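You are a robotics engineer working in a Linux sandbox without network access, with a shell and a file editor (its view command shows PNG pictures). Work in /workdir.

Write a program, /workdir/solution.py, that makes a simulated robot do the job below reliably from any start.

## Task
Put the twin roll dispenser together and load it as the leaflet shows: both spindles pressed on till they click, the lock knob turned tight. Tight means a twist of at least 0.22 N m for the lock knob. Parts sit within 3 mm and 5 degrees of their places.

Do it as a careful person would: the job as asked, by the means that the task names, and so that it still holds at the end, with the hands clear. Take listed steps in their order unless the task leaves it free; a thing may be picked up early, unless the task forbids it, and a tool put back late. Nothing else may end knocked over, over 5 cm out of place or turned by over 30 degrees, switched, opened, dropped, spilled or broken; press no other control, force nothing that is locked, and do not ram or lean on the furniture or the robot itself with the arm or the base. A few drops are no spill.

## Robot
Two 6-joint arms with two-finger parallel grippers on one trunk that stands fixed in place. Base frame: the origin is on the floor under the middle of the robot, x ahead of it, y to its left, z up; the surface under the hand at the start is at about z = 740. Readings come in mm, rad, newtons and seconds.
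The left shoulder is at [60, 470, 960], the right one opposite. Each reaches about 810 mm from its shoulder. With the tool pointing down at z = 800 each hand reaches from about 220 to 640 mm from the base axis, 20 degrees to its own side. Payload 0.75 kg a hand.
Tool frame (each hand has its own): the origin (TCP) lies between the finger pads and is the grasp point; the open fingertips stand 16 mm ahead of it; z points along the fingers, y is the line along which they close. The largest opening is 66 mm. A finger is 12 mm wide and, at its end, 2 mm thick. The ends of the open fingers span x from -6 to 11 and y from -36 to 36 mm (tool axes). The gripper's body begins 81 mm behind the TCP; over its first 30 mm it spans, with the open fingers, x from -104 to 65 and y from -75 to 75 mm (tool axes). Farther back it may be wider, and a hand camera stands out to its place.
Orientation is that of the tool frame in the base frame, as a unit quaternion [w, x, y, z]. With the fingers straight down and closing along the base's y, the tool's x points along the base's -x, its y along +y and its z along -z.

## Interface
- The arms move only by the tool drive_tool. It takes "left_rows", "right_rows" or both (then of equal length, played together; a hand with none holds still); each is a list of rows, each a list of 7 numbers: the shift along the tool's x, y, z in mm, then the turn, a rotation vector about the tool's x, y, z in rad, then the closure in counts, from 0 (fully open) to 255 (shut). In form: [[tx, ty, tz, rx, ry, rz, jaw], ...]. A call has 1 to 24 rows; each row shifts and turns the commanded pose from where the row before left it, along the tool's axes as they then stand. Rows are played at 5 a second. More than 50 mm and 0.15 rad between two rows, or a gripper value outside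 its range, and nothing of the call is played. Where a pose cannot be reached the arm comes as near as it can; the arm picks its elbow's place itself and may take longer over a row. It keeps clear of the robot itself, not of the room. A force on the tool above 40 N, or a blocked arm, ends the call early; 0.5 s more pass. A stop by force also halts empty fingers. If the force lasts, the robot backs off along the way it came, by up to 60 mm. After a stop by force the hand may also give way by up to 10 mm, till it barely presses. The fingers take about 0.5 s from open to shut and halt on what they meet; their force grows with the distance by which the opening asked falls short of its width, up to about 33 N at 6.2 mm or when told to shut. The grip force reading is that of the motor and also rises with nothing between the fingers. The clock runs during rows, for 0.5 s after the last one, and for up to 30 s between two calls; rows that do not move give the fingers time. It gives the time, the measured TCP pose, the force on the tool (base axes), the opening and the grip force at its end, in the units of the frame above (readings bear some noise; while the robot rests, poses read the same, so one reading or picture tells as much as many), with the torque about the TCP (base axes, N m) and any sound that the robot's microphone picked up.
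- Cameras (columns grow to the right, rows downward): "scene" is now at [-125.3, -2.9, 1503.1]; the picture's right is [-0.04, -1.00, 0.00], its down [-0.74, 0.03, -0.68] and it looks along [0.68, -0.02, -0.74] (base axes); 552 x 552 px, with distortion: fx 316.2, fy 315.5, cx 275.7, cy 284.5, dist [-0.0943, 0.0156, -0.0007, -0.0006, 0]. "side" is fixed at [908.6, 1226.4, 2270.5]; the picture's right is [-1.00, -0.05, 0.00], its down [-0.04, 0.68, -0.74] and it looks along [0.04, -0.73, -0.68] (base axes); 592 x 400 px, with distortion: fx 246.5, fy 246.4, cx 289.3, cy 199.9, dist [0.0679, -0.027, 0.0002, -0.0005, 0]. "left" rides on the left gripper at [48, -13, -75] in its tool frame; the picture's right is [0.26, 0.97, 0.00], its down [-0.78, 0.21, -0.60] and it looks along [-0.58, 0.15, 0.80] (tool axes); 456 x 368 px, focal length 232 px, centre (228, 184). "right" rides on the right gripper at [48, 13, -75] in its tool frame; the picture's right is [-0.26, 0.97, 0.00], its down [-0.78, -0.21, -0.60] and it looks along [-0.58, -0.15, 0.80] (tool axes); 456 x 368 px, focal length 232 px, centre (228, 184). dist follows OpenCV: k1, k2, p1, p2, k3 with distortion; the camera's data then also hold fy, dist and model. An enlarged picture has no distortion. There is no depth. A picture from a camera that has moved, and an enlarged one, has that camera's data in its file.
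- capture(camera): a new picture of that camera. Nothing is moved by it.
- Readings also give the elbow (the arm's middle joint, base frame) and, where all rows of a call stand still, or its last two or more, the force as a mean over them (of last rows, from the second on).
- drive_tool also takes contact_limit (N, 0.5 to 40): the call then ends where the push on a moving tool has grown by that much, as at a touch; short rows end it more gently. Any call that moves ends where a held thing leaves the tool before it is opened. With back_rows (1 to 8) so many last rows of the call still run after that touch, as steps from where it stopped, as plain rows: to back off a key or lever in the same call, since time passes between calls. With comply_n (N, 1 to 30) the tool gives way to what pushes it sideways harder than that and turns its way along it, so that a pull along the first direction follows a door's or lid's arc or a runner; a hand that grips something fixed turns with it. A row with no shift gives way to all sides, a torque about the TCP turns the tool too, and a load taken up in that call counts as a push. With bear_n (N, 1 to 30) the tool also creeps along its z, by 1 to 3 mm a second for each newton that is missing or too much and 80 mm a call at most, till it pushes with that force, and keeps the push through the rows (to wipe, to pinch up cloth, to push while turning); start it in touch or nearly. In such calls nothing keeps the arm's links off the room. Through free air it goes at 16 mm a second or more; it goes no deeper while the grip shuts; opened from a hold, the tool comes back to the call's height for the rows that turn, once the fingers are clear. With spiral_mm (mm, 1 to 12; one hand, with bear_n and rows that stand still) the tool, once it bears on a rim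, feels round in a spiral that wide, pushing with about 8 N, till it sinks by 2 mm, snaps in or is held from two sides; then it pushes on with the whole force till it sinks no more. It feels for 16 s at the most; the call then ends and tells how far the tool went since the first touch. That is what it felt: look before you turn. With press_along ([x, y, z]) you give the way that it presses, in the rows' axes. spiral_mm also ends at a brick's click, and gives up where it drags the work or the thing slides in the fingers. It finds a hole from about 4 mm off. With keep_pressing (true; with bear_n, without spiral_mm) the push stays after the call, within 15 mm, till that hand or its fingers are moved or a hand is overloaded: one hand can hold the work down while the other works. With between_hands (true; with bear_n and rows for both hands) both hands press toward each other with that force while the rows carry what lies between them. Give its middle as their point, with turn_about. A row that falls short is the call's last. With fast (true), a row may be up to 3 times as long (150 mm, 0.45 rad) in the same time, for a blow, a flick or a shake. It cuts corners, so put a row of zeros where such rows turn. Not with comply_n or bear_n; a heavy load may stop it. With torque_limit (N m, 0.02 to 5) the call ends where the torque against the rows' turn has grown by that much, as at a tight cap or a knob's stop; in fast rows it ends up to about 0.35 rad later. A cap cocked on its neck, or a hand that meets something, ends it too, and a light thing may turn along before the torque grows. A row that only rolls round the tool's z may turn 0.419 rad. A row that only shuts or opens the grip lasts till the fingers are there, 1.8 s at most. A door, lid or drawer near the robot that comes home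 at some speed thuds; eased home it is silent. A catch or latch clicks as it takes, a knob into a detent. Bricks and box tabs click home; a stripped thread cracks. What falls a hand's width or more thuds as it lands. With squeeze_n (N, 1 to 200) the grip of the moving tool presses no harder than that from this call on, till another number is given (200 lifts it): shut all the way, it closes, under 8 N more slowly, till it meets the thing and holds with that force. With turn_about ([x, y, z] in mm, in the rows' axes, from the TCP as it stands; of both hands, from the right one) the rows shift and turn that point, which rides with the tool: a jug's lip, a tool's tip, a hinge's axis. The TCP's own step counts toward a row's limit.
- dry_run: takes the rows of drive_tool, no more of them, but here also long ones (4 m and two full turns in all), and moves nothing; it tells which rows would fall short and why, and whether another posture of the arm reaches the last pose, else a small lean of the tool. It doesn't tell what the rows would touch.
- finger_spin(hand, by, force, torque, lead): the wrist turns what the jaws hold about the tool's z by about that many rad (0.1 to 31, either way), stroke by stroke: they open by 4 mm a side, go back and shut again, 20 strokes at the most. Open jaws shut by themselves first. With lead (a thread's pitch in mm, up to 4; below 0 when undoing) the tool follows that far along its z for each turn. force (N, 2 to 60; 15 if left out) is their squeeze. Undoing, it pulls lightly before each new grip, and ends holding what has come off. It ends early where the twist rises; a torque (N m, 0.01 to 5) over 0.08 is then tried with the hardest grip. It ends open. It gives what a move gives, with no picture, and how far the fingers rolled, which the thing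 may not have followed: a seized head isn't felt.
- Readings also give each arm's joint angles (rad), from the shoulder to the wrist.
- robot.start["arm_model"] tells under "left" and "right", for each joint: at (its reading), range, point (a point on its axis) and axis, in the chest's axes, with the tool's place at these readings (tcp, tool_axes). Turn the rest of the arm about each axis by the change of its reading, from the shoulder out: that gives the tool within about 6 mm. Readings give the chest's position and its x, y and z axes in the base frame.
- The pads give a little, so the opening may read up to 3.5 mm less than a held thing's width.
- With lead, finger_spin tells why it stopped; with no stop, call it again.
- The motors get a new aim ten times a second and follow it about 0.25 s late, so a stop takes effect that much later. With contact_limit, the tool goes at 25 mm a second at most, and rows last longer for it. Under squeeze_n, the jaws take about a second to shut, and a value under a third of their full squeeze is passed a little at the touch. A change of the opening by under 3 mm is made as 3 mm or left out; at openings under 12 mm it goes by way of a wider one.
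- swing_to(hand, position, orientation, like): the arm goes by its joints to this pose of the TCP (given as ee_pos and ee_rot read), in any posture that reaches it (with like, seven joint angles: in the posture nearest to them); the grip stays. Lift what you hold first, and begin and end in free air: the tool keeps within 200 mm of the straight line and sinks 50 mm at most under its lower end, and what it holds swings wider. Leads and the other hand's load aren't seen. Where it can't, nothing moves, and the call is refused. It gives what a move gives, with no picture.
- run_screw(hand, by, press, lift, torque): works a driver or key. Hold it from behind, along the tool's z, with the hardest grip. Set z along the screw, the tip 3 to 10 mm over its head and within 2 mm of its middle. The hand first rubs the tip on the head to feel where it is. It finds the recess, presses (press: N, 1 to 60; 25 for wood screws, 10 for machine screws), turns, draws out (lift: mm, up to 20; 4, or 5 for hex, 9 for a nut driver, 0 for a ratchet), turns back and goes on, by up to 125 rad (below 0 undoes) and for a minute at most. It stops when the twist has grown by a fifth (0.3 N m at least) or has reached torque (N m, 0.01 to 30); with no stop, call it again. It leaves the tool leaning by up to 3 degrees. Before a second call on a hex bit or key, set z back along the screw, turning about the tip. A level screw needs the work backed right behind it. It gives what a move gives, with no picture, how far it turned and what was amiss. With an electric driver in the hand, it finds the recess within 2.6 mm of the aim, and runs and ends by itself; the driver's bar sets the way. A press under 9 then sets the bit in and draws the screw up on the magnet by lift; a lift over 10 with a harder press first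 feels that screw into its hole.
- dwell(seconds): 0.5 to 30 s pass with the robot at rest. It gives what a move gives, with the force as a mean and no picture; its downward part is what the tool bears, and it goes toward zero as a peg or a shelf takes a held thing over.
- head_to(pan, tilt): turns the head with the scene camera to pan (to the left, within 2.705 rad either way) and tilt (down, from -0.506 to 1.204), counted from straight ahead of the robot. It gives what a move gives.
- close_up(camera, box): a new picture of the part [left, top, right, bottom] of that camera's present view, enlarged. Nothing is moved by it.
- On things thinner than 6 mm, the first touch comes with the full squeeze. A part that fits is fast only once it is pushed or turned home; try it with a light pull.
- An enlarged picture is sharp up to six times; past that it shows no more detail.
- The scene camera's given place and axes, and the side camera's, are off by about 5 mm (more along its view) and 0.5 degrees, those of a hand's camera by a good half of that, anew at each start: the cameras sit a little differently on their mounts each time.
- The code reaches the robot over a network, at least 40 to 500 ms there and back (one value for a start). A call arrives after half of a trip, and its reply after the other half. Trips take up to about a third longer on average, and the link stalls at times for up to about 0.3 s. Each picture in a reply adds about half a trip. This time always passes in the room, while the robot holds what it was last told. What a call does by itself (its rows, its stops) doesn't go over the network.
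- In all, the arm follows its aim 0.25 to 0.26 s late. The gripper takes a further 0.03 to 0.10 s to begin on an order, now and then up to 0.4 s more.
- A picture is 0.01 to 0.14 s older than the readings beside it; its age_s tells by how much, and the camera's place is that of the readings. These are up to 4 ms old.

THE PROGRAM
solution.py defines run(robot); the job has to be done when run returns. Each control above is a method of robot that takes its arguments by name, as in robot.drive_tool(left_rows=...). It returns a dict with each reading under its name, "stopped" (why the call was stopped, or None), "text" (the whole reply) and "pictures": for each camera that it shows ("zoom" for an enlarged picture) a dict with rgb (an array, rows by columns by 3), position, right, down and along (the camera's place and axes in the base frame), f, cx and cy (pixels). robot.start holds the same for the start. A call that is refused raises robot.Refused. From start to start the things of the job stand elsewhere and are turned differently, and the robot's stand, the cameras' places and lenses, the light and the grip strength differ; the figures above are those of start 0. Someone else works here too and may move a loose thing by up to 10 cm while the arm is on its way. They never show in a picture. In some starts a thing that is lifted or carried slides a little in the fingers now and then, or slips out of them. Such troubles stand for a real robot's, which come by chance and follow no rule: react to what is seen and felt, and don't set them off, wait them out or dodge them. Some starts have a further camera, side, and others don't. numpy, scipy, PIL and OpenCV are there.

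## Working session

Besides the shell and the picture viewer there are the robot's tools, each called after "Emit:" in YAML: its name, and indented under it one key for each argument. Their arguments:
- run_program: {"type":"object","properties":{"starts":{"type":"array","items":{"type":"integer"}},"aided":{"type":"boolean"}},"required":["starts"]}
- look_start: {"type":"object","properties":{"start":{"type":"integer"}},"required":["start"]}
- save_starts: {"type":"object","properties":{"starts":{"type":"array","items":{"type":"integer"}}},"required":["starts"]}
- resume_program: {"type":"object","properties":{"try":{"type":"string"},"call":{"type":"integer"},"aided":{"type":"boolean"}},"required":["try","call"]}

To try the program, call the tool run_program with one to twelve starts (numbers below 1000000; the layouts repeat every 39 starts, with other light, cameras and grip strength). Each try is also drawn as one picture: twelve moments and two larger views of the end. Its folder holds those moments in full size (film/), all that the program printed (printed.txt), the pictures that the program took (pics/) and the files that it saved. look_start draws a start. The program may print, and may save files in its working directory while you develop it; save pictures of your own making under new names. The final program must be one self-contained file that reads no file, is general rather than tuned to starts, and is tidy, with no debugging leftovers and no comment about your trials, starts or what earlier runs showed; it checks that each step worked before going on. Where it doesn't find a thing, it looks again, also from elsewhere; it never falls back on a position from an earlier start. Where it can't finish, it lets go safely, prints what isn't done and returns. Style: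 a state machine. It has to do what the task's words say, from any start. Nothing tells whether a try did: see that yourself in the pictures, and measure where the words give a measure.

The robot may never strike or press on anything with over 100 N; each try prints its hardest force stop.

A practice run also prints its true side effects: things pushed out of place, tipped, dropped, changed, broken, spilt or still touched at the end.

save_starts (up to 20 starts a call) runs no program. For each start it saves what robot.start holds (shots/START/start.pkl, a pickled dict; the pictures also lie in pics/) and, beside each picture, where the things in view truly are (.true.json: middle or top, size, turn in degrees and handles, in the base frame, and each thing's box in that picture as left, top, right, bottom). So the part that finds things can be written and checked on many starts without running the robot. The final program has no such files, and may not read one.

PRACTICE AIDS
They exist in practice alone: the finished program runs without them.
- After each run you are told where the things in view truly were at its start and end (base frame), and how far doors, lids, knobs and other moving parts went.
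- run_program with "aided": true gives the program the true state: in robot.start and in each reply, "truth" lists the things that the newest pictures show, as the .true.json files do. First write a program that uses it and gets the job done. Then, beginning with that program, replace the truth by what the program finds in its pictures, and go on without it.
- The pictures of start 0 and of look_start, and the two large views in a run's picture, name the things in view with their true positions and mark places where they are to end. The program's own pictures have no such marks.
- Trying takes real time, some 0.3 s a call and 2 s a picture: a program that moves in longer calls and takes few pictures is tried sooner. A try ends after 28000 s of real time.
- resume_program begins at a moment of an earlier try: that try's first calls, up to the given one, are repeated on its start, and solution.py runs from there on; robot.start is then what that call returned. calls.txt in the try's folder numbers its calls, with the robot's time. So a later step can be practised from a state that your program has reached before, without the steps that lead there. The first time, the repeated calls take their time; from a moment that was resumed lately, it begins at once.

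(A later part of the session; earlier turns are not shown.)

```bash
cd /workdir && cat src/50_bench.py src/45_vision.py
```

```text
# -------------------------------------------------------------------- bench

IN_BLOCK = [(inverse(SHUTTER.rests[0]), BLOCK.solids[0])]
IN_SLOT = np.array([6, 0.7, 0, 0.02, 0.003, 0.01])
PARTS = (COVER, ROLL, ROLL, SHUTTER, PLATE, SPINDLE, SPINDLE, RING, RING, KNOB)
CELL = 3.0


def disc(radius):
    return cv2.getStructuringElement(cv2.MORPH_ELLIPSE, (2 * int(radius) + 1,) * 2)


class Relief:
    """Heights over the bench, widened by a margin."""

    SHAPE = tuple(int(size / CELL) for size in BenchMap.SHAPE)

    def __init__(self, ground, bodies, margin):
        heights = ground
        for pose, solid in bodies:
            points = carry(pose, solid.points)
            layer = np.zeros_like(heights)
            hull = cv2.convexHull(np.int32(16 * self.cells(points)[:, ::-1]))
            heights = np.maximum(heights, cv2.fillConvexPoly(layer, hull, float(points[:, 2].max()), shift=4))
        self.heights, self.margin = cv2.dilate(heights, disc(margin / CELL)), margin

    @staticmethod
    def cells(points):
        return (points[..., :2] - BenchMap.ORIGIN) / CELL

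    @classmethod
    def places(cls):
        return np.moveaxis(np.indices(cls.SHAPE), 0, -1) * CELL + BenchMap.ORIGIN

    @classmethod
    def lookup(cls, grid, points):
        cells = np.clip(np.rint(cls.cells(points)).astype(int), 0, np.subtract(cls.SHAPE, 1))
        return grid[cells[..., 0], cells[..., 1]]

    def depth(self, poses, points):
        """For each pose, how deep the deepest of the points that it carries lies under the relief."""
        depths = [np.zeros(0)]
        for first in range(0, len(poses), 200):
            carried = carry(poses[first:first + 200], points)
            depths.append((self.lookup(self.heights, carried) - carried[..., 2]).max(-1))
        return np.concatenate(depths)


# The robot's own platform, and the same with the gap that the robot keeps to it.
PLATFORM = np.float32(840 * (Relief.places()[..., 0] < 176))
KEEP_OUT = Relief(np.float32(850 * (Relief.places()[..., 0] < 190)), [], 0)


class Bench:
    """What stands where: the parts, the block, and the heights of all else."""

    def __init__(self):
        self.things, self.dropped = [], set()
        self.ground = np.full(Relief.SHAPE, TABLE, np.float32)
        self.top = np.zeros(Relief.SHAPE, bool)
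        self.bare = np.zeros(Relief.SHAPE, bool)

    def all(self, shape):
        return [thing for thing in self.things if thing.shape is shape]

    def one(self, shape):
        return next(iter(self.all(shape)), None)

    def loose(self, shape):
        return [thing for thing in self.all(shape) if not isinstance(thing.carrier, Thing)]

    def astray(self, thing):
        """Whether a thing lies loose on the plate."""
        plate = self.one(PLATE)
        return bool(plate) and thing.shape not in (PLATE, BLOCK) and not thing.carrier and overlap(thing, plate)

    def others(self, thing):
        """Everything but a thing and what rides on it."""
        return [other for other in self.things if thing not in (other, other.carrier)]

    def with_riders(self, thing):
        return bodies_of(other for other in self.things if thing in (other, other.carrier))

    def mass(self, thing):
        return sum(other.shape.mass for other in self.things if thing in (other, other.carrier))

    def drop(self, thing):
        """Take a thing to have fallen off its carrier onto the bench below."""
        self.dropped.add(thing.shape)
        thing.put_on(None)
        rest = thing.shape.rests[0]
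        thing.pose = shift(*thing.pose[:2, 3], TABLE) @ turn(Z, heading(thing.pose @ inverse(rest))) @ rest

    def relief(self, margin, *without):
        standing = [thing for thing in self.things if not isinstance(thing.carrier, Hand)
                    and thing not in without and thing.carrier not in without]
        return Relief(np.maximum(self.ground, PLATFORM), bodies_of(standing), margin)

    def missing(self):
        shapes = list(PARTS)
        for thing in self.things:
            if thing.shape in shapes:
                shapes.remove(thing.shape)
        return shapes

    def outline_top(self, view):
        """Find the bench's near and side edges in the map, around the large patches that have just the wood's tone."""
        x, y = np.moveaxis(Relief.places(), -1, 0)
        rgb = sample(view, cv2.blur(view.rgb, (5, 5)), np.dstack([x, y, np.full(x.shape, TABLE)]))
        wood = (abs(tones(rgb) - np.median(tones(rgb)[looks_wooden(rgb)], 0)) < (0.07, 0.105, 0.7)).all(2) & (x < 700)
        _, patches = cv2.connectedComponents(cv2.morphologyEx(np.uint8(wood), cv2.MORPH_OPEN, disc(1)))
        wood = (patches > 0) & (np.bincount(patches.ravel())[patches] * CELL ** 2 > 70000)
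        along, across = x[wood.sum(1) * CELL > 500], y[:, wood.sum(0) * CELL > 90]
        if not along.size:
            raise Trouble("the bench does not show")
        self.top = (x > along.min() + 3) & (y > across.min() + 10) & (y < across.max() - 10)

    def region(self, view):
        """Pixels of a view in which parts may show."""
        rays = view.rays(np.moveaxis(np.indices(view.size[::-1]), 0, -1)[..., ::-1])
        spots = hit_level(view.eye, rays, TABLE + 15)
        return Relief.lookup(self.top, spots + (15, 0, 0)) & (rays[..., 2] < -0.3) & (spots[..., 0] < 830)

    def map_the_rest(self, view):
        """Note where the bench is bare, and how high anything unknown may be.

        What is hidden counts as bare if no part is missing and nothing unknown stands near it.
        """
        wood = sum(view.colours[key] for key in ("wood", "shade", BLOCK)) > 0.4
        known = cv2.dilate(silhouette(view, view.arms + bodies_of(self.things)), disc(6)) > 0
        strange = cv2.morphologyEx(np.uint8(~wood & ~known & view.rgb.any(2)), cv2.MORPH_OPEN, disc(7))
        maybe = cv2.morphologyEx(np.uint8(strange | known), cv2.MORPH_CLOSE, disc(12))
        places = np.dstack([Relief.places(), np.full(Relief.SHAPE, TABLE)])
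        standing = (sample(view, strange, places) > 0) & self.top
        hidden = sample(view, np.uint8(known), places) > 0
        if not self.missing():
            hidden &= cv2.dilate(np.uint8(standing), disc(100 / CELL)) > 0
        self.bare = ~standing & self.top & (self.bare | ~hidden)
        for thing in self.things:
            if not isinstance(thing.carrier, Hand):
                self.bare |= Relief(np.zeros_like(self.ground), thing.bodies, 9).heights > 0
        ground = np.full(Relief.SHAPE, TABLE, np.float32)
        for height in range(20, 320, 20):
            ground[standing] = TABLE + height
            standing &= sample(view, maybe, places + [0, 0, height]) > 0
        self.ground = np.where(hidden & ~self.bare, np.maximum(self.ground, ground), ground)

    def hiding(self, thing):
        return bodies_of(other for other in self.things if other is not thing)

    def mark(self, thing):
        """What shows best where a thing stands: the cover once it is on the plate, else the thing itself."""
        return next((cover for cover in self.all(COVER) if cover.carrier is thing), thing)

    def track(self, thing, views):
        """Refit a standing thing; gives how sure it is to be there, or None if it is hidden."""
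        before = thing.pose
        if thing.shape is SHUTTER:
            if not self.astray(thing):
                block = self.one(BLOCK)
                fit(block, views, self.hiding(block), ON_BENCH / 4, reaches=(5, 3, 2))
                middle = block.pose @ SHUTTER.rests[0]
                thing.pose = middle @ shift((inverse(middle) @ before)[0, 3])
            score = judge(thing, views, self.hiding(thing), IN_SLOT, frame=thing.pose)
        elif self.astray(thing):
            score = judge(thing, views, self.hiding(thing), ASTRAY / 2)
        else:
            mark = self.mark(thing)
            seen = Thing(mark.shape, mark.pose)
            score = judge(seen, views, self.hiding(mark))
            thing.pose = seen.pose @ inverse(mark.pose) @ before
        if score is None or score < SURE:
            thing.pose = before
        return score

    def reorient(self, thing, views):
        """Turn a thing by half if the views suit that better; gives by how much they favour the way it then has."""
        ways = [Thing(thing.shape, thing.pose), half_turn(thing)]
        scores = [judge(way, views, self.hiding(thing)) or 0 for way in ways]
        if scores[1] > max(scores[0], SURE) + 0.01:
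            thing.pose = half_turn(thing).pose
        return abs(scores[0] - scores[1]) * (max(scores) > SURE)

    def find_over(self, part, views, highest):
        """A part as it shows on the plate, where it is taken to be or caught up to some height above; else None."""
        fits = []
        for height, tilt in itertools.product(np.arange(0, highest, 9), (0, -10, 10) if part.shape is SHUTTER else (0,)):
            seen = Thing(part.shape, shift(z=height) @ part.pose @ turn(Y, tilt * DEG))
            score = judge(seen, views, self.hiding(part), ON_PEG * (1, 1, 1, 1 + 3 * (part.shape is SHUTTER), 1, 1), frame=seen.pose)
            fits.append(((score or 0) - 0.1 * bool(height or tilt), seen))
        score, seen = max(fits, key=lambda entry: entry[0])
        return seen if score > 0.35 else None

    def update(self, view):
        """Bring all that is known up to date with a map of the bench."""
        for thing in [thing for thing in self.things if not thing.carrier and thing.shape is not BLOCK]:
            score = self.track(thing, [view])
            if score is not None and score < SURE:
                if thing.shape is PLATE:
                    self.find_plate_again(view)
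                else:
                    self.things.remove(thing)
            elif thing.shape is SPINDLE and thing.mishaps:
                self.reorient(thing, [view])
        self.search(view)
        self.map_the_rest(view)

    def find_plate_again(self, view):
        """Find the plate with all that is on it after it was shifted."""
        plate = self.one(PLATE)
        riders = [thing for thing in self.things if thing.carrier is plate]
        mark = self.mark(plate)
        companions = [(inverse(mark.pose) @ pose, solid) for pose, solid in bodies_of(riders) if mark is plate]
        found = find(view, mark.shape, self.others(plate), self.region(view), companions)
        if not found:
            raise Trouble("the back plate does not show")
        if riders and abs(wrap(heading(found.pose) - heading(mark.pose))) > np.pi / 2:
            found = half_turn(found)
        plate.pose = found.pose @ inverse(mark.pose) @ plate.pose

    def search(self, view):
        """Look in a view for the parts that are missing."""
        region = self.region(view)
        for shape in self.missing():
            thing = find(view, shape, self.things, region, IN_BLOCK if shape is SHUTTER else (),
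                         self.one(PLATE) if shape in self.dropped - {SHUTTER} else None)
            if thing and shape is SHUTTER:
                self.things = self.others(self.one(BLOCK)) if self.one(BLOCK) else self.things
                self.things.append(Thing(BLOCK, thing.pose @ IN_BLOCK[0][0]))
                thing.companions = []
            if thing:
                self.things.append(thing)


# ------------------------------------------------------------------- vision

# Colours as ln(red / green), ln(blue / green) and ln(brightness), each counted
# from that of the wood: the mean, then the spread.
COLOURS = (
    ("wood", (0, 0, -0.1), (0.05, 0.08, 0.4)),
    ("shade", (0.08, -0.12, -0.5), (0.08, 0.14, 0.4)),
    (PLATE, (-0.18, 0.25, 0.4), (0.04, 0.06, 0.28)),
    (SPINDLE, (-0.21, 0.32, -0.2), (0.05, 0.07, 0.28)),
    (RING, (0.55, -0.4, 0.0), (0.15, 0.25, 0.45)),
    (ROLL, (-0.04, 0.29, 0.3), (0.06, 0.06, 0.35)),
    (SHUTTER, (0.03, -0.85, 0.0), (0.1, 0.2, 0.45)),
    (SHUTTER, (-0.04, -0.35, 0.35), (0.06, 0.15, 0.2)),
    (BLOCK, (0.15, -0.25, -0.2), (0.07, 0.12, 0.35)),
    (COVER, (-0.55, 0.6, 0.0), (0.18, 0.15, 0.4)),
    (KNOB, (-0.14, 0.27, -1.1), (0.08, 0.1, 0.35)),
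)
SURE = 0.5
ON_BENCH = np.array([20, 20, 0, 0, 0, 0.3])
ASTRAY = np.array([20, 20, 4, 0.08, 0.08, 0.3])
ON_PEG = np.array([0.5, 0.5, 5, 0.01, 0.01, 0.005])
ON_POST = np.array([2, 2, 2, 0, 0, 0.1])
IN_HAND = np.array([3, 0.5, 3, 0.01, 0.08, 0.01])


def tones(rgb):
    level = np.log(rgb.astype(np.float32) + 4)
    return np.dstack([np.minimum(level[..., 0] - level[..., 1], 0.9),
                      np.maximum(level[..., 2] - level[..., 1], -1.3),
                      np.log(rgb.mean(2, dtype=np.float32) + 4)])


def sort_colours(view, wood_tones):
    """Give a view the chance of each colour at each pixel. wood_tones keeps each camera's wood."""
    rgb = cv2.GaussianBlur(view.rgb, (0, 0), 0.8)
    tone, wood = tones(rgb), looks_wooden(rgb)
    if wood.mean() > 0.15 or view.camera not in wood_tones:
        wood_tones[view.camera] = np.percentile(tone[wood], (50, 70), axis=0)[(0, 0, 1), (0, 1, 2)] - (0, 0, 0.05)
    tone -= wood_tones[view.camera]
    chances = {}
    for key, mean, spread in COLOURS:
        distance = np.square((tone - np.float32(mean)) / np.float32(spread)).sum(2)
        chances[key] = chances.get(key, 0) + (1 + distance / 6) ** -5
    total = sum(chances.values()) + 1e-3
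    view.colours = {key: value / total for key, value in chances.items()}
    view.colours[PLATE] += 0.8 * view.colours[SPINDLE]
    view.colours[SPINDLE] += 0.45 * view.colours[KNOB]
    return view


def sample(view, image, points):
    """An image's values where a grid of points shows."""
    pixels = view.project(points).astype(np.float32)
    return cv2.remap(image, pixels[..., 0], pixels[..., 1], cv2.INTER_LINEAR, borderMode=cv2.BORDER_REPLICATE)


def first_hit(view, bodies, points):
    """How far in front of each point its line of sight meets a body; -inf if it meets none."""
    rays = unit(points - view.eye)
    entry = np.full(len(points), np.inf)
    for pose, solid in bodies:
        entry = np.minimum(entry, solid.entry((view.eye - pose[:3, 3]) @ pose[:3, :3], rays @ pose[:3, :3]))
    return length(points - view.eye) - entry


def silhouette(view, bodies):
    mask = np.zeros(view.size[::-1], np.uint8)
    for pose, solid in bodies:
        pixels = np.clip(view.project(carry(pose, solid.points)), -1e4, 1e4)
        cv2.fillConvexPoly(mask, cv2.convexHull(pixels.round().astype(np.int32)), 1)
    return mask


def outline(view, thing, hiding, spacing=2.0):
    """Points on a thing's visible edges, the way out of it across the line of sight, and which are of holes.

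    Some bodies and the arms hide what is behind them, unless hiding is None.
    """
    loops = []
    for pose, solid in thing.bodies:
        corners = carry(pose, solid.points)
        rays = unit(corners - view.eye)
        ahead = unit(rays.mean(0))
        across = unit(np.cross(ahead, [0.3, 0.5, 0.8]))
        flat = rays @ np.c_[across, np.cross(ahead, across)] / np.maximum(rays @ ahead, 0.02)[:, None]
        loops.append((corners[cv2.convexHull(np.float32(flat * 500), returnPoints=False)[:, 0]], False))
    for hole in thing.shape.holes:
        mouth = carry(thing.pose, hole)
        if unit(np.cross(mouth[1] - mouth[0], mouth[2] - mouth[1])) @ unit(view.eye - mouth[0]) > 0.3:
            loops.append((mouth, True))
    parts = [(*along_loop(loop, spacing), hole) for loop, hole in loops]
    points, directions = (np.vstack([part[i] for part in parts]) for i in (0, 1))
    holes = np.concatenate([np.full(len(part[0]), part[2]) for part in parts])
    outward = unit(np.cross(directions, points - view.eye))
    own = first_hit(view, thing.bodies, points + outward * ~holes[:, None])
    keep = np.where(holes, own < 1, np.isinf(own)) & (view.local(points)[:, 2] > 20)
    keep &= view.shows(view.project(points), 3)
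    hiding = [] if hiding is None else [*hiding, *view.arms]
    hiding += [(thing.pose @ pose, solid) for pose, solid in thing.companions]
    for step in (-1.5, 1.5):
        keep[keep] = first_hit(view, hiding, points[keep] + step * outward[keep]) < 1
    return points[keep], outward[keep], holes[keep]


def find_edges(view, shape, points, outward, holes, reach):
    """How far out the true edge lies from each outline point, and how clear it is (0 to 1)."""
    pixel = np.median(view.local(points)[:, 2]) / view.f
    step = max(pixel / 2, reach / 20)
    rim = int(np.ceil(max(2 * pixel, reach / 4, 0.8) / step))
    count = int(np.ceil(reach / step)) + rim
    offsets = np.arange(-count, count + 1) * step
    lines = points[:, None] + offsets[:, None] * outward[:, None]
    aside = unit(np.cross(outward, points - view.eye))[:, None] * max(pixel, 0.6)
    image = view.rgb.astype(np.float32)
    colour = sum(sample(view, image, lines + side * aside) for side in (-1, 0, 1)) / 3
    colour = gaussian_filter1d(colour, 1.2, axis=1)
    own = gaussian_filter1d(sample(view, view.colours[shape], lines), rim / 3, axis=1)
    here, inside, outside = slice(rim, -rim), slice(0, -2 * rim), slice(2 * rim, None)
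    slope = length(np.gradient(colour, axis=1))[:, here]
    level = colour.mean(2) + 20
    contrast = length(colour[:, inside] - colour[:, outside]) / (level[:, inside] + level[:, outside])
    fitting = np.where(holes[:, None], np.clip(3 * np.log(level[:, inside] / level[:, outside]), 0, 1),
                       (0.2 + own[:, inside]) * (1.2 - own[:, outside]) / 1.44)
    peaks = (slope >= np.roll(slope, 1, 1)) & (slope >= np.roll(slope, -1, 1))
    merit = (peaks * np.sqrt(slope) * fitting * np.exp(-(offsets[here] / reach) ** 2))[:, 1:-1]
    row, best = np.arange(len(points)), merit.argmax(1) + 1
    fine = np.clip(peak_offset(*(slope[row, best + k] for k in (-1, 0, 1))), -0.5, 0.5)
    clear = np.minimum(contrast[row, best] / 0.15, 1) * np.minimum(2 * fitting[row, best], 1) * peaks[row, best]
    return offsets[here][best] + fine * step, clear, np.full(len(points), np.hypot(0.25, 0.4 * pixel))


def fit(thing, views, hiding, spread, frame=None, reaches=(8, 4, 2, 1.5)):
    """Move a thing until its outline lies on the edges in the views.

    spread tells how far it may be shifted and turned in the axes of frame (by
    default the base axes at its middle). Gives the share of the visible outline
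    that lies on an edge, and that outline's length.
    """
    frame = shift(*thing.middle) if frame is None else frame
    moved, before = np.zeros(6), thing.pose
    for reach in reaches:
        rows, found = [], []
        for view in views:
            points, outward, holes = outline(view, thing, hiding)
            if len(points) >= 5:
                found.append(find_edges(view, thing.shape, points, outward, holes, reach))
                normals = outward @ frame[:3, :3]
                rows.append(np.c_[normals, np.cross(carry(inverse(frame), points), normals)] * spread)
        if not rows:
            return 0.0, 0.0
        rows, (misses, clear, noise) = np.vstack(rows), np.hstack(found)
        step = np.zeros(6)
        for scale in (2, 1, 0.5, 0.25, 0.25):
            left = (misses - rows @ step) / np.maximum(scale * reach, 1.5 * noise)
            weight = 0.15 * clear / (noise * (1 + left ** 2)) ** 2
            step = np.linalg.solve(rows.T * weight @ rows + np.eye(6), rows.T * weight @ misses - moved)
        moved += step
        thing.pose = frame @ nudge(step * spread) @ inverse(frame) @ thing.pose
    if not thing.shape.period:
        thing.pose = thing.pose @ turn(Z, -heading(inverse(before) @ thing.pose))
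    on_edge = abs(misses - rows @ step) < 2.2 * noise
    return float((np.minimum(2 * clear, 1) * on_edge).mean()), 2.0 * len(misses)


def likeness(views, thing, hiding):
    """How well colours and dark holes bear out a thing's outline: 1 at best, 0 for no sign of it."""
    marks = []
    for view in views:
        points, outward, holes = outline(view, thing, hiding)
        if len(points):
            pairs = points[:, None] + outward[:, None] * np.array([[-1.7], [2.2]])
            own = sample(view, view.colours[thing.shape], pairs)
            level = np.log(sample(view, view.rgb, pairs).mean(2) + 10)
            marks += [(own[:, 0] - own[:, 1])[~holes], np.clip(4 * (level[:, 0] - level[:, 1]), 0, 1)[holes]]
    return float(np.concatenate(marks).mean()) if marks else 0.0


def coverage(view, thing):
    """How much of a thing's colour lies within its silhouette."""
    return float((view.colours[thing.shape] * silhouette(view, thing.bodies)).sum())


def guesses(view, shape, companions, seed):
    """For each way of resting, the thing near a seed point that the colours suit best."""
    size = shape.high - shape.low
    margin = np.clip(size[:2].max() / 14, 3, 10)
    steps = np.arange(-size[:2].max() / 3 - 8, size[:2].max() / 3 + 8, margin * 0.8)
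    shifts = np.stack(np.meshgrid(steps, steps, [0]), -1).reshape(-1, 3)
    colour = cv2.GaussianBlur(view.colours[shape], (0, 0), 0.3 * margin * view.f / length(seed - view.eye))
    for rest in shape.rests:
        period = shape.period if abs(rest[2, 2]) > 0.5 else 2 * np.pi
        middle = carry(rest, shape.middle[None])[0]
        place = hit_level(view.eye, seed - view.eye, TABLE + min(middle[2], 10 if shape is PLATE else 60))
        ranked = []
        for yaw in np.arange(0, period + 1e-3, 2.4 * margin / size.max()):
            thing = Thing(shape, shift(*place[:2], TABLE) @ turn(Z, yaw) @ rest, companions)
            points, outward, holes = outline(view, thing, None, size.max() / 16)
            if (~holes).sum() > 8:
                inside, outside = (sample(view, colour, (points + side * margin * outward)[~holes] + shifts[:, None])
                                   for side in (-0.7, 0.7))
                scores = (inside - outside).mean(1)
                thing.pose = shift(*shifts[scores.argmax()]) @ thing.pose
                ranked.append((scores.max(), thing))
        if ranked:
            yield max(ranked, key=lambda entry: entry[0])[1]


def half_turn(thing):
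    pivot = shift(*thing.middle)
    return Thing(thing.shape, pivot @ turn(Z, np.pi) @ inverse(pivot) @ thing.pose, thing.companions)


def two_ways(thing):
    """Whether a thing differs from itself turned by half on the bench."""
    return thing.shape.period > np.pi or lies(thing.pose)


def judge(thing, views, hiding, spread=ON_BENCH, **options):
    """Fit a thing to the views; gives how sure it is to be there (0 to 1), or None if too little of it shows."""
    support, seen = fit(thing, views, hiding, spread, **options)
    if seen < 0.5 * length(thing.shape.high - thing.shape.low):
        return None
    return (support + likeness(views, thing, hiding)) / 2


def find(view, shape, known, region, companions=(), tray=None):
    """Look in a region (a mask) of a view for one more thing of a shape; gives it or None.

    It stands in none of the known things, except that it may lie in a tray.
    """
    taken = silhouette(view, view.arms + bodies_of(thing for thing in known if thing.shape is not PLATE))
    mask = np.uint8((view.colours[shape] > 0.5) & region & (cv2.dilate(taken, np.ones((5, 5))) == 0))
    hiding = bodies_of(known)
    radius = length(shape.high - shape.low) / 2
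    best, best_score = None, SURE
    for _ in range(8):
        depth = cv2.distanceTransform(np.pad(mask, 1), cv2.DIST_L2, 3)[1:-1, 1:-1]
        if depth.max() < 2.5 or best_score > 0.7:
            break
        peak = np.array(np.unravel_index(depth.argmax(), depth.shape)[::-1])
        span = radius * view.f / view.local(hit_level(view.eye, view.rays(peak), TABLE))[2]
        core = np.argwhere(depth > 0.45 * depth.max())[:, ::-1]
        seed = core[length(core - peak) <= span].mean(0)
        for spot in (seed, peak):
            cv2.circle(mask, tuple(int(value) for value in spot), int(0.7 * span) + 3, 0, -1)
        for guess in guesses(view, shape, companions, hit_level(view.eye, view.rays(seed), TABLE)):
            spread = ON_BENCH
            if tray and overlap(guess, tray):
                sight = view.eye - guess.middle
                guess.pose, spread = shift(*FLOOR * sight / sight[2]) @ guess.pose, ASTRAY
            for thing in [guess, half_turn(guess)] if two_ways(guess) else [guess]:
                score = judge(thing, [view], hiding, spread, reaches=(radius / 10 + 3, 5, 3, 2)) or 0
                score *= min(1, len(outline(view, thing, hiding)[0]) / (1.2 * radius))
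                if score > best_score and not any(overlap(thing, other) for other in known if other is not tray):
                    best, best_score = thing, score
    return best


def overlap(one, other):
    """Whether two things on the bench would stand in each other."""
    if {one.shape, other.shape} == {SHUTTER, BLOCK}:
        return False
    hulls = [cv2.convexHull(np.float32(thing.points[:, :2])) for thing in (one, other)]
    return cv2.intersectConvexConvex(*hulls)[0] > 0.25 * min(map(cv2.contourArea, hulls))
```

```bash
cd /workdir && cat src/60_plan.py
```

```text
# ----------------------------------------------------------------- planning

@dataclass
class Handling:
    """How a kind of part is held.

    One of the spots (in the part's frame) is brought to one of the contacts (in the
    tool frame) with the fingers leaning by one of the pitches (degrees). They come
    and go with the opening, and hold the width with the squeeze (N).
    """
    spots: list
    contacts: list
    pitches: range
    width: float
    opening: float
    squeeze: float = 200.0


HANDLING = {
    PLATE: Handling([(0, 0, 131)], [(4, 0, 7)], range(-20, 56, 15), 8, 36),
    SPINDLE: Handling([(0, 0, z) for z in (20, 70, 84)], [(4, 0, 4)], range(-45, 56, 10), 36, 62),
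    RING: Handling([(0, 0, 8)], [(4, 0, 9.5)], range(-30, 41, 10), 56, 66),
    ROLL: Handling([(0, 0, 80), (0, 0, 90)], [(4, -36, 5), (4, 36, 5)], range(-30, 31, 15), 30, 46, 8),
    SHUTTER: Handling([(x, 0, 80) for x in (-28, 28)], [(4, 0, 8)], range(-40, 41, 10), 4, 12),
    COVER: Handling([(0, 0, 123)], [(4, 0, 10)], range(-30, 41, 10), 42, 60),
    KNOB: Handling([(0, 0, 15)], [(0, 0, 7)], range(-40, 41, 20), 33, 46),
}
PICK_HOVER = 50.0
FARTHEST = 690.0
CLEARING = 2.0
PARKED = np.array([-0.78, -0.39, 1.9, 0.0, 1.63, 0.0])


@dataclass(eq=False)
class Seat:
    """A part's place in the plate's frame.

    A hand serves it up to reach from its shoulder. The part starts to go in
    at mouth above it, and may be let go from drop above it.
    """
    shape: Shape
    pose: np.ndarray
    reach: float
    mouth: float
    drop: float = 0.0
    part: Thing = None

    def goals(self):
        """The poses in the plate's frame in which a part fills this seat."""
        period = self.shape.period if self.shape in (SHUTTER, COVER) else 15 * DEG
        return self.pose @ turn(Z, np.arange(0, 2 * np.pi - 0.01, period))


def leaflet():
    """The seats in the order in which they are filled."""
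    pegs = (-PEG_X, PEG_X)
    return [*(Seat(SPINDLE, shift(x, 0, FLOOR), 690, 16) for x in pegs),
            *(Seat(RING, shift(x, 0, FLOOR), 670, 104, 30) for x in pegs),
            *(Seat(ROLL, shift(x, 0, FLOOR + 10), 585, 94, 36) for x in pegs),
            Seat(SHUTTER, shift(*SLOT), 570, 13.6),
            Seat(COVER, shift(z=FLOOR), 640, POST_TOP - FLOOR),
            Seat(KNOB, shift(z=FLOOR + 131), 570, 8)]


@dataclass(eq=False)
class Move:
    """A hand takes a thing by a grip (the tool's pose in the thing's frame) to a goal.

    With a seat the goal is in the plate's frame; without one it is a spot on the bench.
    The hand lets go from rise above the goal.
    """
    cost: float
    hand: Hand
    thing: Thing
    grip: np.ndarray
    goal: np.ndarray
    rise: float
    seat: Seat = None

    @property
    def hover(self):
        return self.seat.mouth + 7 if self.seat else 22.0


@functools.cache
def hand_points(width):
    return skin(gripper_bodies(width), 11)


def distance_from(side, poses):
    return length(poses[..., :2, 3] - shoulder(side)[:2])


def grips_for(thing):
    """Tool poses in a thing's frame by which it can be taken as it stands."""
    way, pose = HANDLING[thing.shape], thing.pose
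    if lies(pose):
        skews = np.add.outer((0, 180), (-28, -14, 0, 14, 28)).reshape(-1, 1) * DEG
        facings = turn(Z, np.arctan2(pose[1, 2], pose[0, 2]) + skews) @ turn(X, np.array([-15, 0, 15]) * DEG)
    else:
        axes = make_pose(pose[:3, :3], 0) @ turn(X, np.pi * (lean(pose) > 90 * DEG))
        facings = axes @ turn(Z, np.arange(0, 360, {SHUTTER: 180, KNOB: 60}.get(thing.shape, 15)) * DEG)
    attitudes = (facings.reshape(-1, 1, 4, 4) @ pointing(0, np.array(way.pitches) * DEG)).reshape(-1, 4, 4)
    tools = np.concatenate([shift(*spot) @ attitudes @ shift(*-np.array(contact))
                            for spot in carry(pose, np.array(way.spots)) for contact in way.contacts])
    tips = carry(tools, np.array([[x, side * (way.opening / 2 + 2), 16] for x in (-2, 10) for side in (-1, 1)]))
    back = np.maximum(thing.points[:, 2].min() + 1.5 - tips[..., 2].min(1), 0) / -tools[:, 2, 2]
    grips = (inverse(pose) @ tools @ shift(z=-back))[way.contacts[0][2] + back < 13.5]
    if thing.shape is ROLL:
        # Upright fingers go deep into the core; leaning ones would meet its rim there.
        grips = grips[(lean(grips) > 174 * DEG) == (grips[:, 2, 3] < 88)]
    if thing.shape is SPINDLE:
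        points = carry(grips, hand_points(way.opening))
        beside = (points[..., 2] > -3) & (points[..., 2] < SPINDLE.high[2] + 3)
        grips = grips[~(beside & (length(points[..., :2]) < SPINDLE.high[0] + 2.5)).any(1)]
    return grips


def grip_costs(shape, grips, seated):
    """What speaks against some grips, for a part that goes to its seat or that is only put down."""
    if shape is SPINDLE:
        skew, off_middle = abs(grips[:, 2, 1]), abs(grips[:, 2, 3] - 70)
        return np.where(seated & ((skew > 0.12) | (off_middle > 25)), np.inf, 6 * skew + off_middle / 30)
    if shape in (ROLL, KNOB):
        return np.where(lean(grips) > 174 * DEG, 0, np.inf if seated else 1)
    return 0.5 * grips[:, 0, 1] ** 2 * (shape is COVER)


def platform_depth(hand, tools, points):
    """How deep the robot takes its gripper to be in its platform; it goes by its own readings."""
    return KEEP_OUT.depth(tool_pose(hand.side, hand.rig.calibration.joints(hand.side, tools)), points)


def levelled(poses, share):
    """Tool poses turned about the wrist, so that on its way from the first to the last the load tilts no more than it must."""
    upward = unit(np.outer(1 - share, poses[0, 2, :3]) + np.outer(share, poses[-1, 2, :3]))
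    upward = np.einsum("nij,nj->ni", poses[:, :3, :3], upward)
    righting = unit(np.cross(upward, (0, 0, 1))) * np.arccos(upward[:, 2:].clip(-1, 1))
    wrists = poses @ shift(z=-HAND)
    wrists[:, :3, :3] = Rotation.from_rotvec(righting).as_matrix() @ wrists[:, :3, :3]
    return wrists @ shift(z=HAND)


def arch_over(hand, poses, points, near, wide):
    """Raise a crossing until some points clear the near relief and, as far as the arm reaches, are well above the wide one.

    Gives the way up, across and down, the clearance that it lacks, and whether it is sound.
    """
    steps = np.arange(len(poses))
    slope = 10 * np.maximum(abs(steps - steps[:, None]) - 1, 0)
    ends = poses[[0, -1]]
    stretches = length(hand.wrists(shift(z=near.depth(ends, points).clip(0) + 12) @ ends)).clip(575, 601)
    stretches = np.interp(steps / steps[-1], (0, 0.4, 0.6, 1), (stretches[0], 575, 575, stretches[1]))

    def arch(need):
        lift = (need.clip(0, 300) - slope).max(1)
        return np.minimum(np.maximum.accumulate(lift), np.maximum.accumulate(lift[::-1])[::-1])

    def raised(heights, at=steps):
        """Joint angles and poses that the arm takes to raise some poses, and how far it strays from the vertical."""
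        aims = shift(z=heights) @ poses[at]
        q = hand.joints(aims, stretches[at])
        tools = hand.rig.calibration.tool(hand.side, q)
        return q, tools, length(tools[..., :3, 3] - aims[..., :3, 3]) + 300 * length(tools[..., :3, 2] - aims[..., :3, 2])

    ladder = np.arange(0, 240, 8.0)
    ceiling = np.r_[0, ladder][(raised(ladder[:, None])[2] < 60).cumprod(0).sum(0)]
    lift = least = wanted = np.zeros(len(poses))
    for again in range(3):
        _, tools, stray = raised(lift)
        if stray.max() > 1 or not again:
            touching = np.maximum(near.depth(tools, points) + 1.3 * near.margin,
                                  platform_depth(hand, tools, hand_points(hand.OPENING)) + 8)
            least, wanted = np.maximum([least, wanted], [arch(lift + touching), arch(lift + wide.depth(tools, points) + 32)])
            lift = np.maximum(least, np.minimum(wanted, (ceiling + slope).min(1)))
    up, down = (np.r_[np.linspace(0, height, int(height / 16) + 2), height] for height in lift[[0, -1]])
    q, path, stray = raised(np.r_[up, lift[::3], down[::-1]], np.r_[[0] * len(up), steps[::3], [-1] * len(down)])
    sound = (within_limits(q, 0.08).all() and abs(np.diff(q, axis=0)).max() < 0.45 and stray.max() < 80
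             and (near.depth(path[stray > 5], points) < 0).all())
    return path, np.maximum(wanted - lift, 0).mean() + stray.mean() / 8, sound


def route(hand, start, end, points, near, wide):
    """Tool poses from start to end that take some points over a relief, and whether that way is sound."""
    first, last = hand.joints(np.array([start, end]))
    rows = int((abs(last - first) / (0.045, 0.08, 0.08, 0.1, 0.1, 0.1)).max()) + 4
    share = (1 - np.cos(np.linspace(0, np.pi, 3 * rows + 1))) / 2
    ways = []
    for level, tuck in itertools.product((True, False), (0, 0.3, 0.6)):
        bulge = np.outer(np.sin(np.pi * share), (0, -tuck, tuck, 0, 0, 0))
        poses = hand.rig.calibration.tool(hand.side, first + np.outer(share, last - first) + bulge)
        path, lack, sound = arch_over(hand, levelled(poses, share) if level else poses, points, near, wide)
        ways.append((not sound, not level if sound else level, lack + 5 * tuck, path))
        if sound and lack < 1.5 or tuck == 0.6 and not min(way[0] for way in ways):
            break
    flawed, *_, path = min(ways, key=lambda way: way[:3])
    return path, not flawed


class Planner:
    """Finds moves for one thing among all the others."""

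    def __init__(self, rig, bench, thing):
        self.rig, self.bench, self.thing = rig, bench, thing
        self.tight, self.near, self.wide = (bench.relief(margin, thing) for margin in (3, 9, 21))
        self.points = hand_points(HANDLING[thing.shape].opening)
        if thing.carrier:
            self.grips, self.picking = inverse(thing.local)[None], {thing.carrier: np.zeros(1)}
        else:
            grips = grips_for(thing)
            variety = min(thing.mishaps, 3) * np.random.default_rng(thing.mishaps).random(len(grips))
            picking = {hand: self.effort(hand, thing.pose @ grips, variety, PICK_HOVER)[0] for hand in rig.hands.values()}
            usable = np.isfinite(list(picking.values())).any(0)
            self.grips = grips[usable]
            self.picking = {hand: cost[usable] for hand, cost in picking.items() if np.isfinite(cost).any()}

    def strain(self, hand, tools, hover):
        """How awkward tool poses are; the heavier the thing, the more bent the elbow has to be."""
        q, above = (self.rig.calibration.joints(hand.side, shift(z=height) @ tools) for height in (0, hover))
        cost = strain(q) + strain(above) + 0.6 * (np.pi - lean(tools)) ** 2
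        return np.where(q[..., 2] > 0.2 + 1.15 * self.bench.mass(self.thing), cost, np.inf)

    def effort(self, hand, tools, cost, hover, drop=0.0):
        """Some costs plus what it takes to reach tool poses, and how far above each the hand has to stop."""
        cost = cost + np.zeros(tools.shape[:-2])
        cost[np.isfinite(cost)] += self.strain(hand, tools[np.isfinite(cost)], hover)
        tried = np.isfinite(cost) & (cost <= np.sort(cost, axis=None)[:1200][-1])
        rise, crowded = np.full(cost.shape, np.inf), np.zeros(cost.shape)
        rise[tried] = np.maximum(self.tight.depth(tools[tried], self.points) + 1, 0)
        clear = rise <= drop
        clear[clear] = platform_depth(hand, tools[clear], self.points) < 0
        crowded[clear] = self.near.depth(tools[clear], self.points) > rise[clear]
        return np.where(clear, cost + rise / 25 + crowded, np.inf), rise

    def moves(self, goals, goal_costs, seat=None):
        """The best few moves of each hand to one of the goals."""
        frame = self.bench.one(PLATE).pose if seat else UPRIGHT
        hover, drop = (seat.mouth + 10, seat.drop) if seat else (PICK_HOVER, 8 * bool(self.thing.carrier))
        for hand, picking in self.picking.items() if len(goals) else ():
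            cost = goal_costs[:, None] + picking + grip_costs(self.thing.shape, self.grips, bool(seat))
            if self.thing.shape is ROLL:
                # A roll swings round to leaning fingers, so its goal has to be in reach of upright ones too.
                cost[np.ix_(distance_from(hand.side, frame @ goals) > 560, lean(self.grips) < 174 * DEG)] = np.inf
            cost, rise = self.effort(hand, frame @ goals[:, None] @ self.grips, cost, hover, drop)
            for i in np.argsort(cost.min(1))[:12]:
                for j in np.argsort(cost[i])[:2]:
                    if np.isfinite(cost[i, j]):
                        yield Move(cost[i, j], hand, self.thing, self.grips[j], goals[i], rise[i, j], seat)

    def to_seats(self, seats):
        return [move for seat in seats for move in self.moves(seat.goals(), np.zeros(len(seat.goals())), seat)]

    def free_spots(self, yaws, room, gone=(), way=0):
        """Poses in which the thing would rest on bare wood with some room around it, once some parts are gone."""
        rest = self.thing.shape.rests[way]
        x, y = np.mgrid[240:640:15, -660:661:15].reshape(2, -1, 1)
        spots = (shift(x, y, TABLE) @ turn(Z, yaws)).reshape(-1, 4, 4)
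        free = cv2.erode(np.uint8(self.bench.bare), disc(6 / CELL)) > 0
        free &= self.bench.relief(room, self.thing, *gone).heights <= TABLE
        rim = cv2.convexHull(np.float32(carry(rest, self.thing.shape.points)[:, :2]))[:, 0]
        rim = along_loop(np.pad(rim, ((0, 0), (0, 1))), 20)[0]
        for scale in (0, 0.33, 0.67, 1):
            centred = rim.mean(0) + scale * (rim - rim.mean(0))
            spots = spots[Relief.lookup(free, carry(spots, centred)).all(1)]
        return spots @ rest

    def crowding(self, spots, room, gone=()):
        return self.bench.relief(room, self.thing, *gone).depth(spots, self.thing.shape.points[::3]) > 5

    def to_stopover(self, seats, station):
        """Moves that put the thing down where a hand can take it on to a seat of the plate at a station."""
        shape = self.thing.shape
        if shape is SHUTTER or not self.picking:
            return []
        grips = grips_for(Thing(shape, shift(z=TABLE) @ shape.rests[0]))
        goals = station @ np.concatenate([seat.goals() for seat in seats])
        fitting = {hand: self.effort(hand, goals[:, None] @ grips, grip_costs(shape, grips, True),
                                     seats[0].mouth + 10, seats[0].drop)[0].min(0) for hand in self.rig.hands.values()}
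        fitting = {hand: cost for hand, cost in fitting.items() if np.isfinite(cost).any()}
        spots = self.free_spots(np.arange(0, 360, 30) * DEG, 15)
        for hands in (self.picking, fitting):
            spots = spots[sum((distance_from(hand.side, spots) < FARTHEST for hand in hands), np.zeros(len(spots))) > 0]
        spots = spots[~in_the_way(shape, spots, station, 12)]
        spots = np.random.default_rng(0).permutation(spots)[:400]
        onward = np.full(len(spots), np.inf)
        for hand, cost in fitting.items():
            tools = spots[:, None] @ grips[np.isfinite(cost)]
            onward = np.minimum(onward, (cost[np.isfinite(cost)] + self.strain(hand, tools, PICK_HOVER)).min(1))
        onward += self.crowding(spots, 36) + in_the_way(shape, spots, station, 60)
        return list(self.moves(spots, onward + 3))

    def aside(self, parts, way=0):
        """Moves that put the thing down well away from some parts."""
        if self.thing.shape is SHUTTER:
            return []
        spots = np.random.default_rng(0).permutation(self.free_spots(np.arange(0, 360, 30) * DEG, 21, way=way))[:400]
        nearest = np.min([length(spots[:, :3, 3] - thing.middle) for thing in (*parts, self.bench.one(PLATE))], 0)
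        return list(self.moves(spots, np.maximum(400 - nearest, 0) / 50 + self.crowding(spots, 45)))

    def to_station(self, seats, limit, movable):
        """Moves that bring the plate to where its remoteness and the clearing of that spot cost less than a limit."""
        plate = self.thing
        spots = self.free_spots(heading(plate.pose) + np.arange(-180, 180, 10) * DEG, 15, movable)
        costs = remoteness(self.bench, seats, spots)
        spots, costs = spots[costs < limit], costs[costs < limit]
        costs += sum(CLEARING * in_the_way(part.shape, part.pose, spots) for part in movable)
        spots, costs = spots[costs < limit], costs[costs < limit]
        costs += abs(wrap(heading(spots) - heading(plate.pose))) + length(spots[:, :3, 3] - plate.pose[:3, 3]) / 400
        costs += 1.5 * self.crowding(spots, 30, movable) + 1.0 * self.crowding(spots, 60, movable)
        best = np.argsort(costs)
        best = np.r_[best[:150], best[150::len(best) // 300 + 1]]
        return list(self.moves(spots[best], costs[best]))

    def carrying(self, move, start):
        """The route by which a move carries its thing from a tool pose to above its goal."""
        frame = self.bench.one(PLATE).pose if move.seat else UPRIGHT
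        points = carry(inverse(self.thing.pose @ move.grip), skin(self.bench.with_riders(self.thing), 16))
        return route(move.hand, start, shift(z=move.hover) @ frame @ move.goal @ move.grip,
                     np.vstack([self.points, points]), self.near, self.wide)

    def works(self, move):
        """Whether the hand gets to the thing, and with it to the goal."""
        pick = self.thing.pose @ move.grip
        parked = self.rig.calibration.tool(move.hand.side, PARKED)
        return self.carrying(move, pick)[1] and (self.thing.carrier or route(
            move.hand, parked, shift(z=PICK_HOVER) @ pick, self.points, self.near, self.wide)[1])


def in_the_way(shape, poses, stations, room=0.0):
    """Whether a part would be under the plate at a station, or too near it to be picked up later."""
    points = carry(inverse(stations) @ poses, shape.points[::len(shape.points) // 24 + 1])
    gap = (abs(points[..., :2]) - PLATE.high[:2]).max(-1).min(-1)
    return gap < room + (70 if shape is KNOB else 18)


def remoteness(bench, seats, plate_poses):
    """How hard it would be to fill some seats with the plate at these poses.

    The plate can be moved again before the closing, so until then the closing counts no more
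    than such a move; with both rolls on, that move is about as much as an arm can lift.
    """
    loading = closing = 0
    for seat in seats:
        costs = []
        distances = np.array([[distance_from(side, part.pose) for part in bench.loose(seat.shape)] or [0] for side in SIDES])
        for side, far in zip(SIDES, (distances > np.maximum(FARTHEST, distances.min(0))).mean(1)):
            beyond = distance_from(side, plate_poses @ seat.pose) - seat.reach
            costs.append((np.maximum(beyond + 60, 0) / 45) ** 2 + 20 * (beyond > 0)
                         + far * {SHUTTER: 100, ROLL: 40, KNOB: 20, COVER: 10}.get(seat.shape, 4))
        if seat.shape in (SHUTTER, COVER, KNOB):
            closing = closing + np.minimum(*costs)
        else:
            loading = loading + np.minimum(*costs)
    rolls = sum(seat.shape is ROLL for seat in seats)
    return loading + np.minimum(closing, (np.inf, 25, 12)[rolls] + closing / 40)


@contextlib.contextmanager
def supposing(thing, local, carrier=None):
    """Plan as if a thing stood somewhere else."""
    before, thing.carrier, thing.local = (thing.carrier, thing.local), carrier, local
    yield
    thing.carrier, thing.local = before


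def first_that_works(options, sequel=None, tries=8):
    """The cheapest of some (move, planner) pairs that works and after which the sequel finds a way on."""
    for move, planner in sorted(options, key=lambda option: option[0].cost):
        if not planner.works(move):
            continue
        if move.seat or not sequel:
            return move
        with supposing(move.thing, move.goal):
            goes_on = sequel(move.thing)
        tries -= 1
        if goes_on or not tries:
            return move if goes_on else None
    return None


class Strategy:
    """Chooses the next move toward filling the empty seats in their order.

    The plate is brought to a station that both hands reach well; small parts that lie there
    are put aside first. Then each part goes to its seat, by a stopover if it needs another grip.
    """

    def __init__(self, rig, bench, empty):
        self.rig, self.bench, self.empty = rig, bench, empty
        self.plate, self.shape = bench.one(PLATE), empty[0].shape

    def seats(self, shape):
        return [seat for seat in self.empty if seat.shape is shape]

    def next_move(self):
        held = next((thing for thing in self.bench.things if isinstance(thing.carrier, Hand)), None)
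        if held:
            return self.going_on(held)
        for stray in filter(self.bench.astray, self.bench.things):
            if move := self.going_on(stray):
                return move
        parts = self.bench.loose(self.shape)
        if self.shape is KNOB:
            return self.fitting(parts) or self.making_room(parts)
        movable = [part for shape in (SPINDLE, RING, ROLL, KNOB) for part in self.bench.loose(shape)]
        hurdle = np.interp(self.bench.mass(self.plate), (0.27, 0.6, 0.7), (3, 8, 18))
        move = self.shifting_plate(remoteness(self.bench, self.empty, self.plate.pose) - hurdle, movable)
        if self.shape is COVER and not move and not self.knob_follows():
            move = (self.clearing(self.bench.one(KNOB), self.plate.pose, lambda _: self.knob_follows())
                    or self.shifting_plate(np.inf, movable, lambda _: self.fitting(parts) and self.knob_follows()))
        return (move or self.fitting(parts) or self.making_room(parts)
                or self.shifting_plate(np.inf, movable, lambda _: self.fitting(parts)))

    def going_on(self, part):
        """The best move for a part in the hand or astray; after repeated mishaps it is put down for a new grip."""
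        if part is self.plate:
            return self.shifting_plate(np.inf, []) or self.putting_aside(part)
        move = part.shape is self.shape and self.fitting([part])
        if move and not (part.carrier and part.mishaps > 1):
            return move
        return self.clearing(part, self.plate.pose) or self.putting_aside(part) or move

    def putting_aside(self, part):
        """A move that puts a part down anywhere, in any way that it can rest."""
        planner = Planner(self.rig, self.bench, part)
        moves = (first_that_works([(move, planner) for move in planner.aside([], way)]) for way in range(len(part.shape.rests)))
        return next(filter(None, moves), None)

    def knob_follows(self):
        """Whether the knob can still be fitted once the cover is on and the plate cannot be moved any more."""
        with supposing(self.bench.one(COVER), self.empty[0].pose, self.plate):
            return not self.bench.one(KNOB) or Strategy(self.rig, self.bench, self.empty[1:]).next_move()

    def fitting(self, parts, stopovers=True):
        """The best move for one of some parts toward its seat."""
        seats, planners = self.seats(self.shape), [Planner(self.rig, self.bench, part) for part in parts]
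        options = [(move, planner) for planner in planners for move in planner.to_seats(seats)]
        move = first_that_works(options)
        if stopovers and (not move or move.cost > 4.5):
            options += [(move, planner) for planner in planners for move in planner.to_stopover(seats, self.plate.pose)]
            move = first_that_works(options, lambda part: self.fitting([part], False))
        return move

    def clearing(self, part, station, sequel=None):
        """A move that takes a part out of the way of the plate at a station."""
        planner = Planner(self.rig, self.bench, part)
        moves = planner.to_stopover(self.seats(part.shape), station)
        return first_that_works([(move, planner) for move in moves], sequel, 3)

    def making_room(self, parts):
        """A move of a neighbour after which one of some parts can be fitted."""
        others = [thing for thing in self.bench.things
                  if thing.shape is not self.shape and self.seats(thing.shape) and not thing.carrier]
        for thing in sorted(others, key=lambda thing: min(length(thing.middle - part.middle) for part in parts))[:3]:
            planner = Planner(self.rig, self.bench, thing)
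            options = [(move, planner) for move in planner.aside(parts)]
            if move := first_that_works(options, lambda _: self.fitting(parts), 2):
                return move
        return None

    def shifting_plate(self, limit, movable, sequel=None):
        """A move of the plate to a station that costs less than a limit, or of a part that lies there."""
        planner = Planner(self.rig, self.bench, self.plate)
        moves = planner.to_station(self.empty, limit, movable) if limit > 0 else []
        for move in sorted(moves, key=lambda move: move.cost)[:24:2]:
            blockers = [part for part in movable if in_the_way(part.shape, part.pose, move.goal)]
            if not first_that_works([(move, planner)], None if blockers else sequel):
                continue
            if not blockers:
                return move
            if all(clearings := [self.clearing(part, move.goal) for part in blockers]):
                return min(clearings, key=lambda clearing: clearing.cost)
        return None
```

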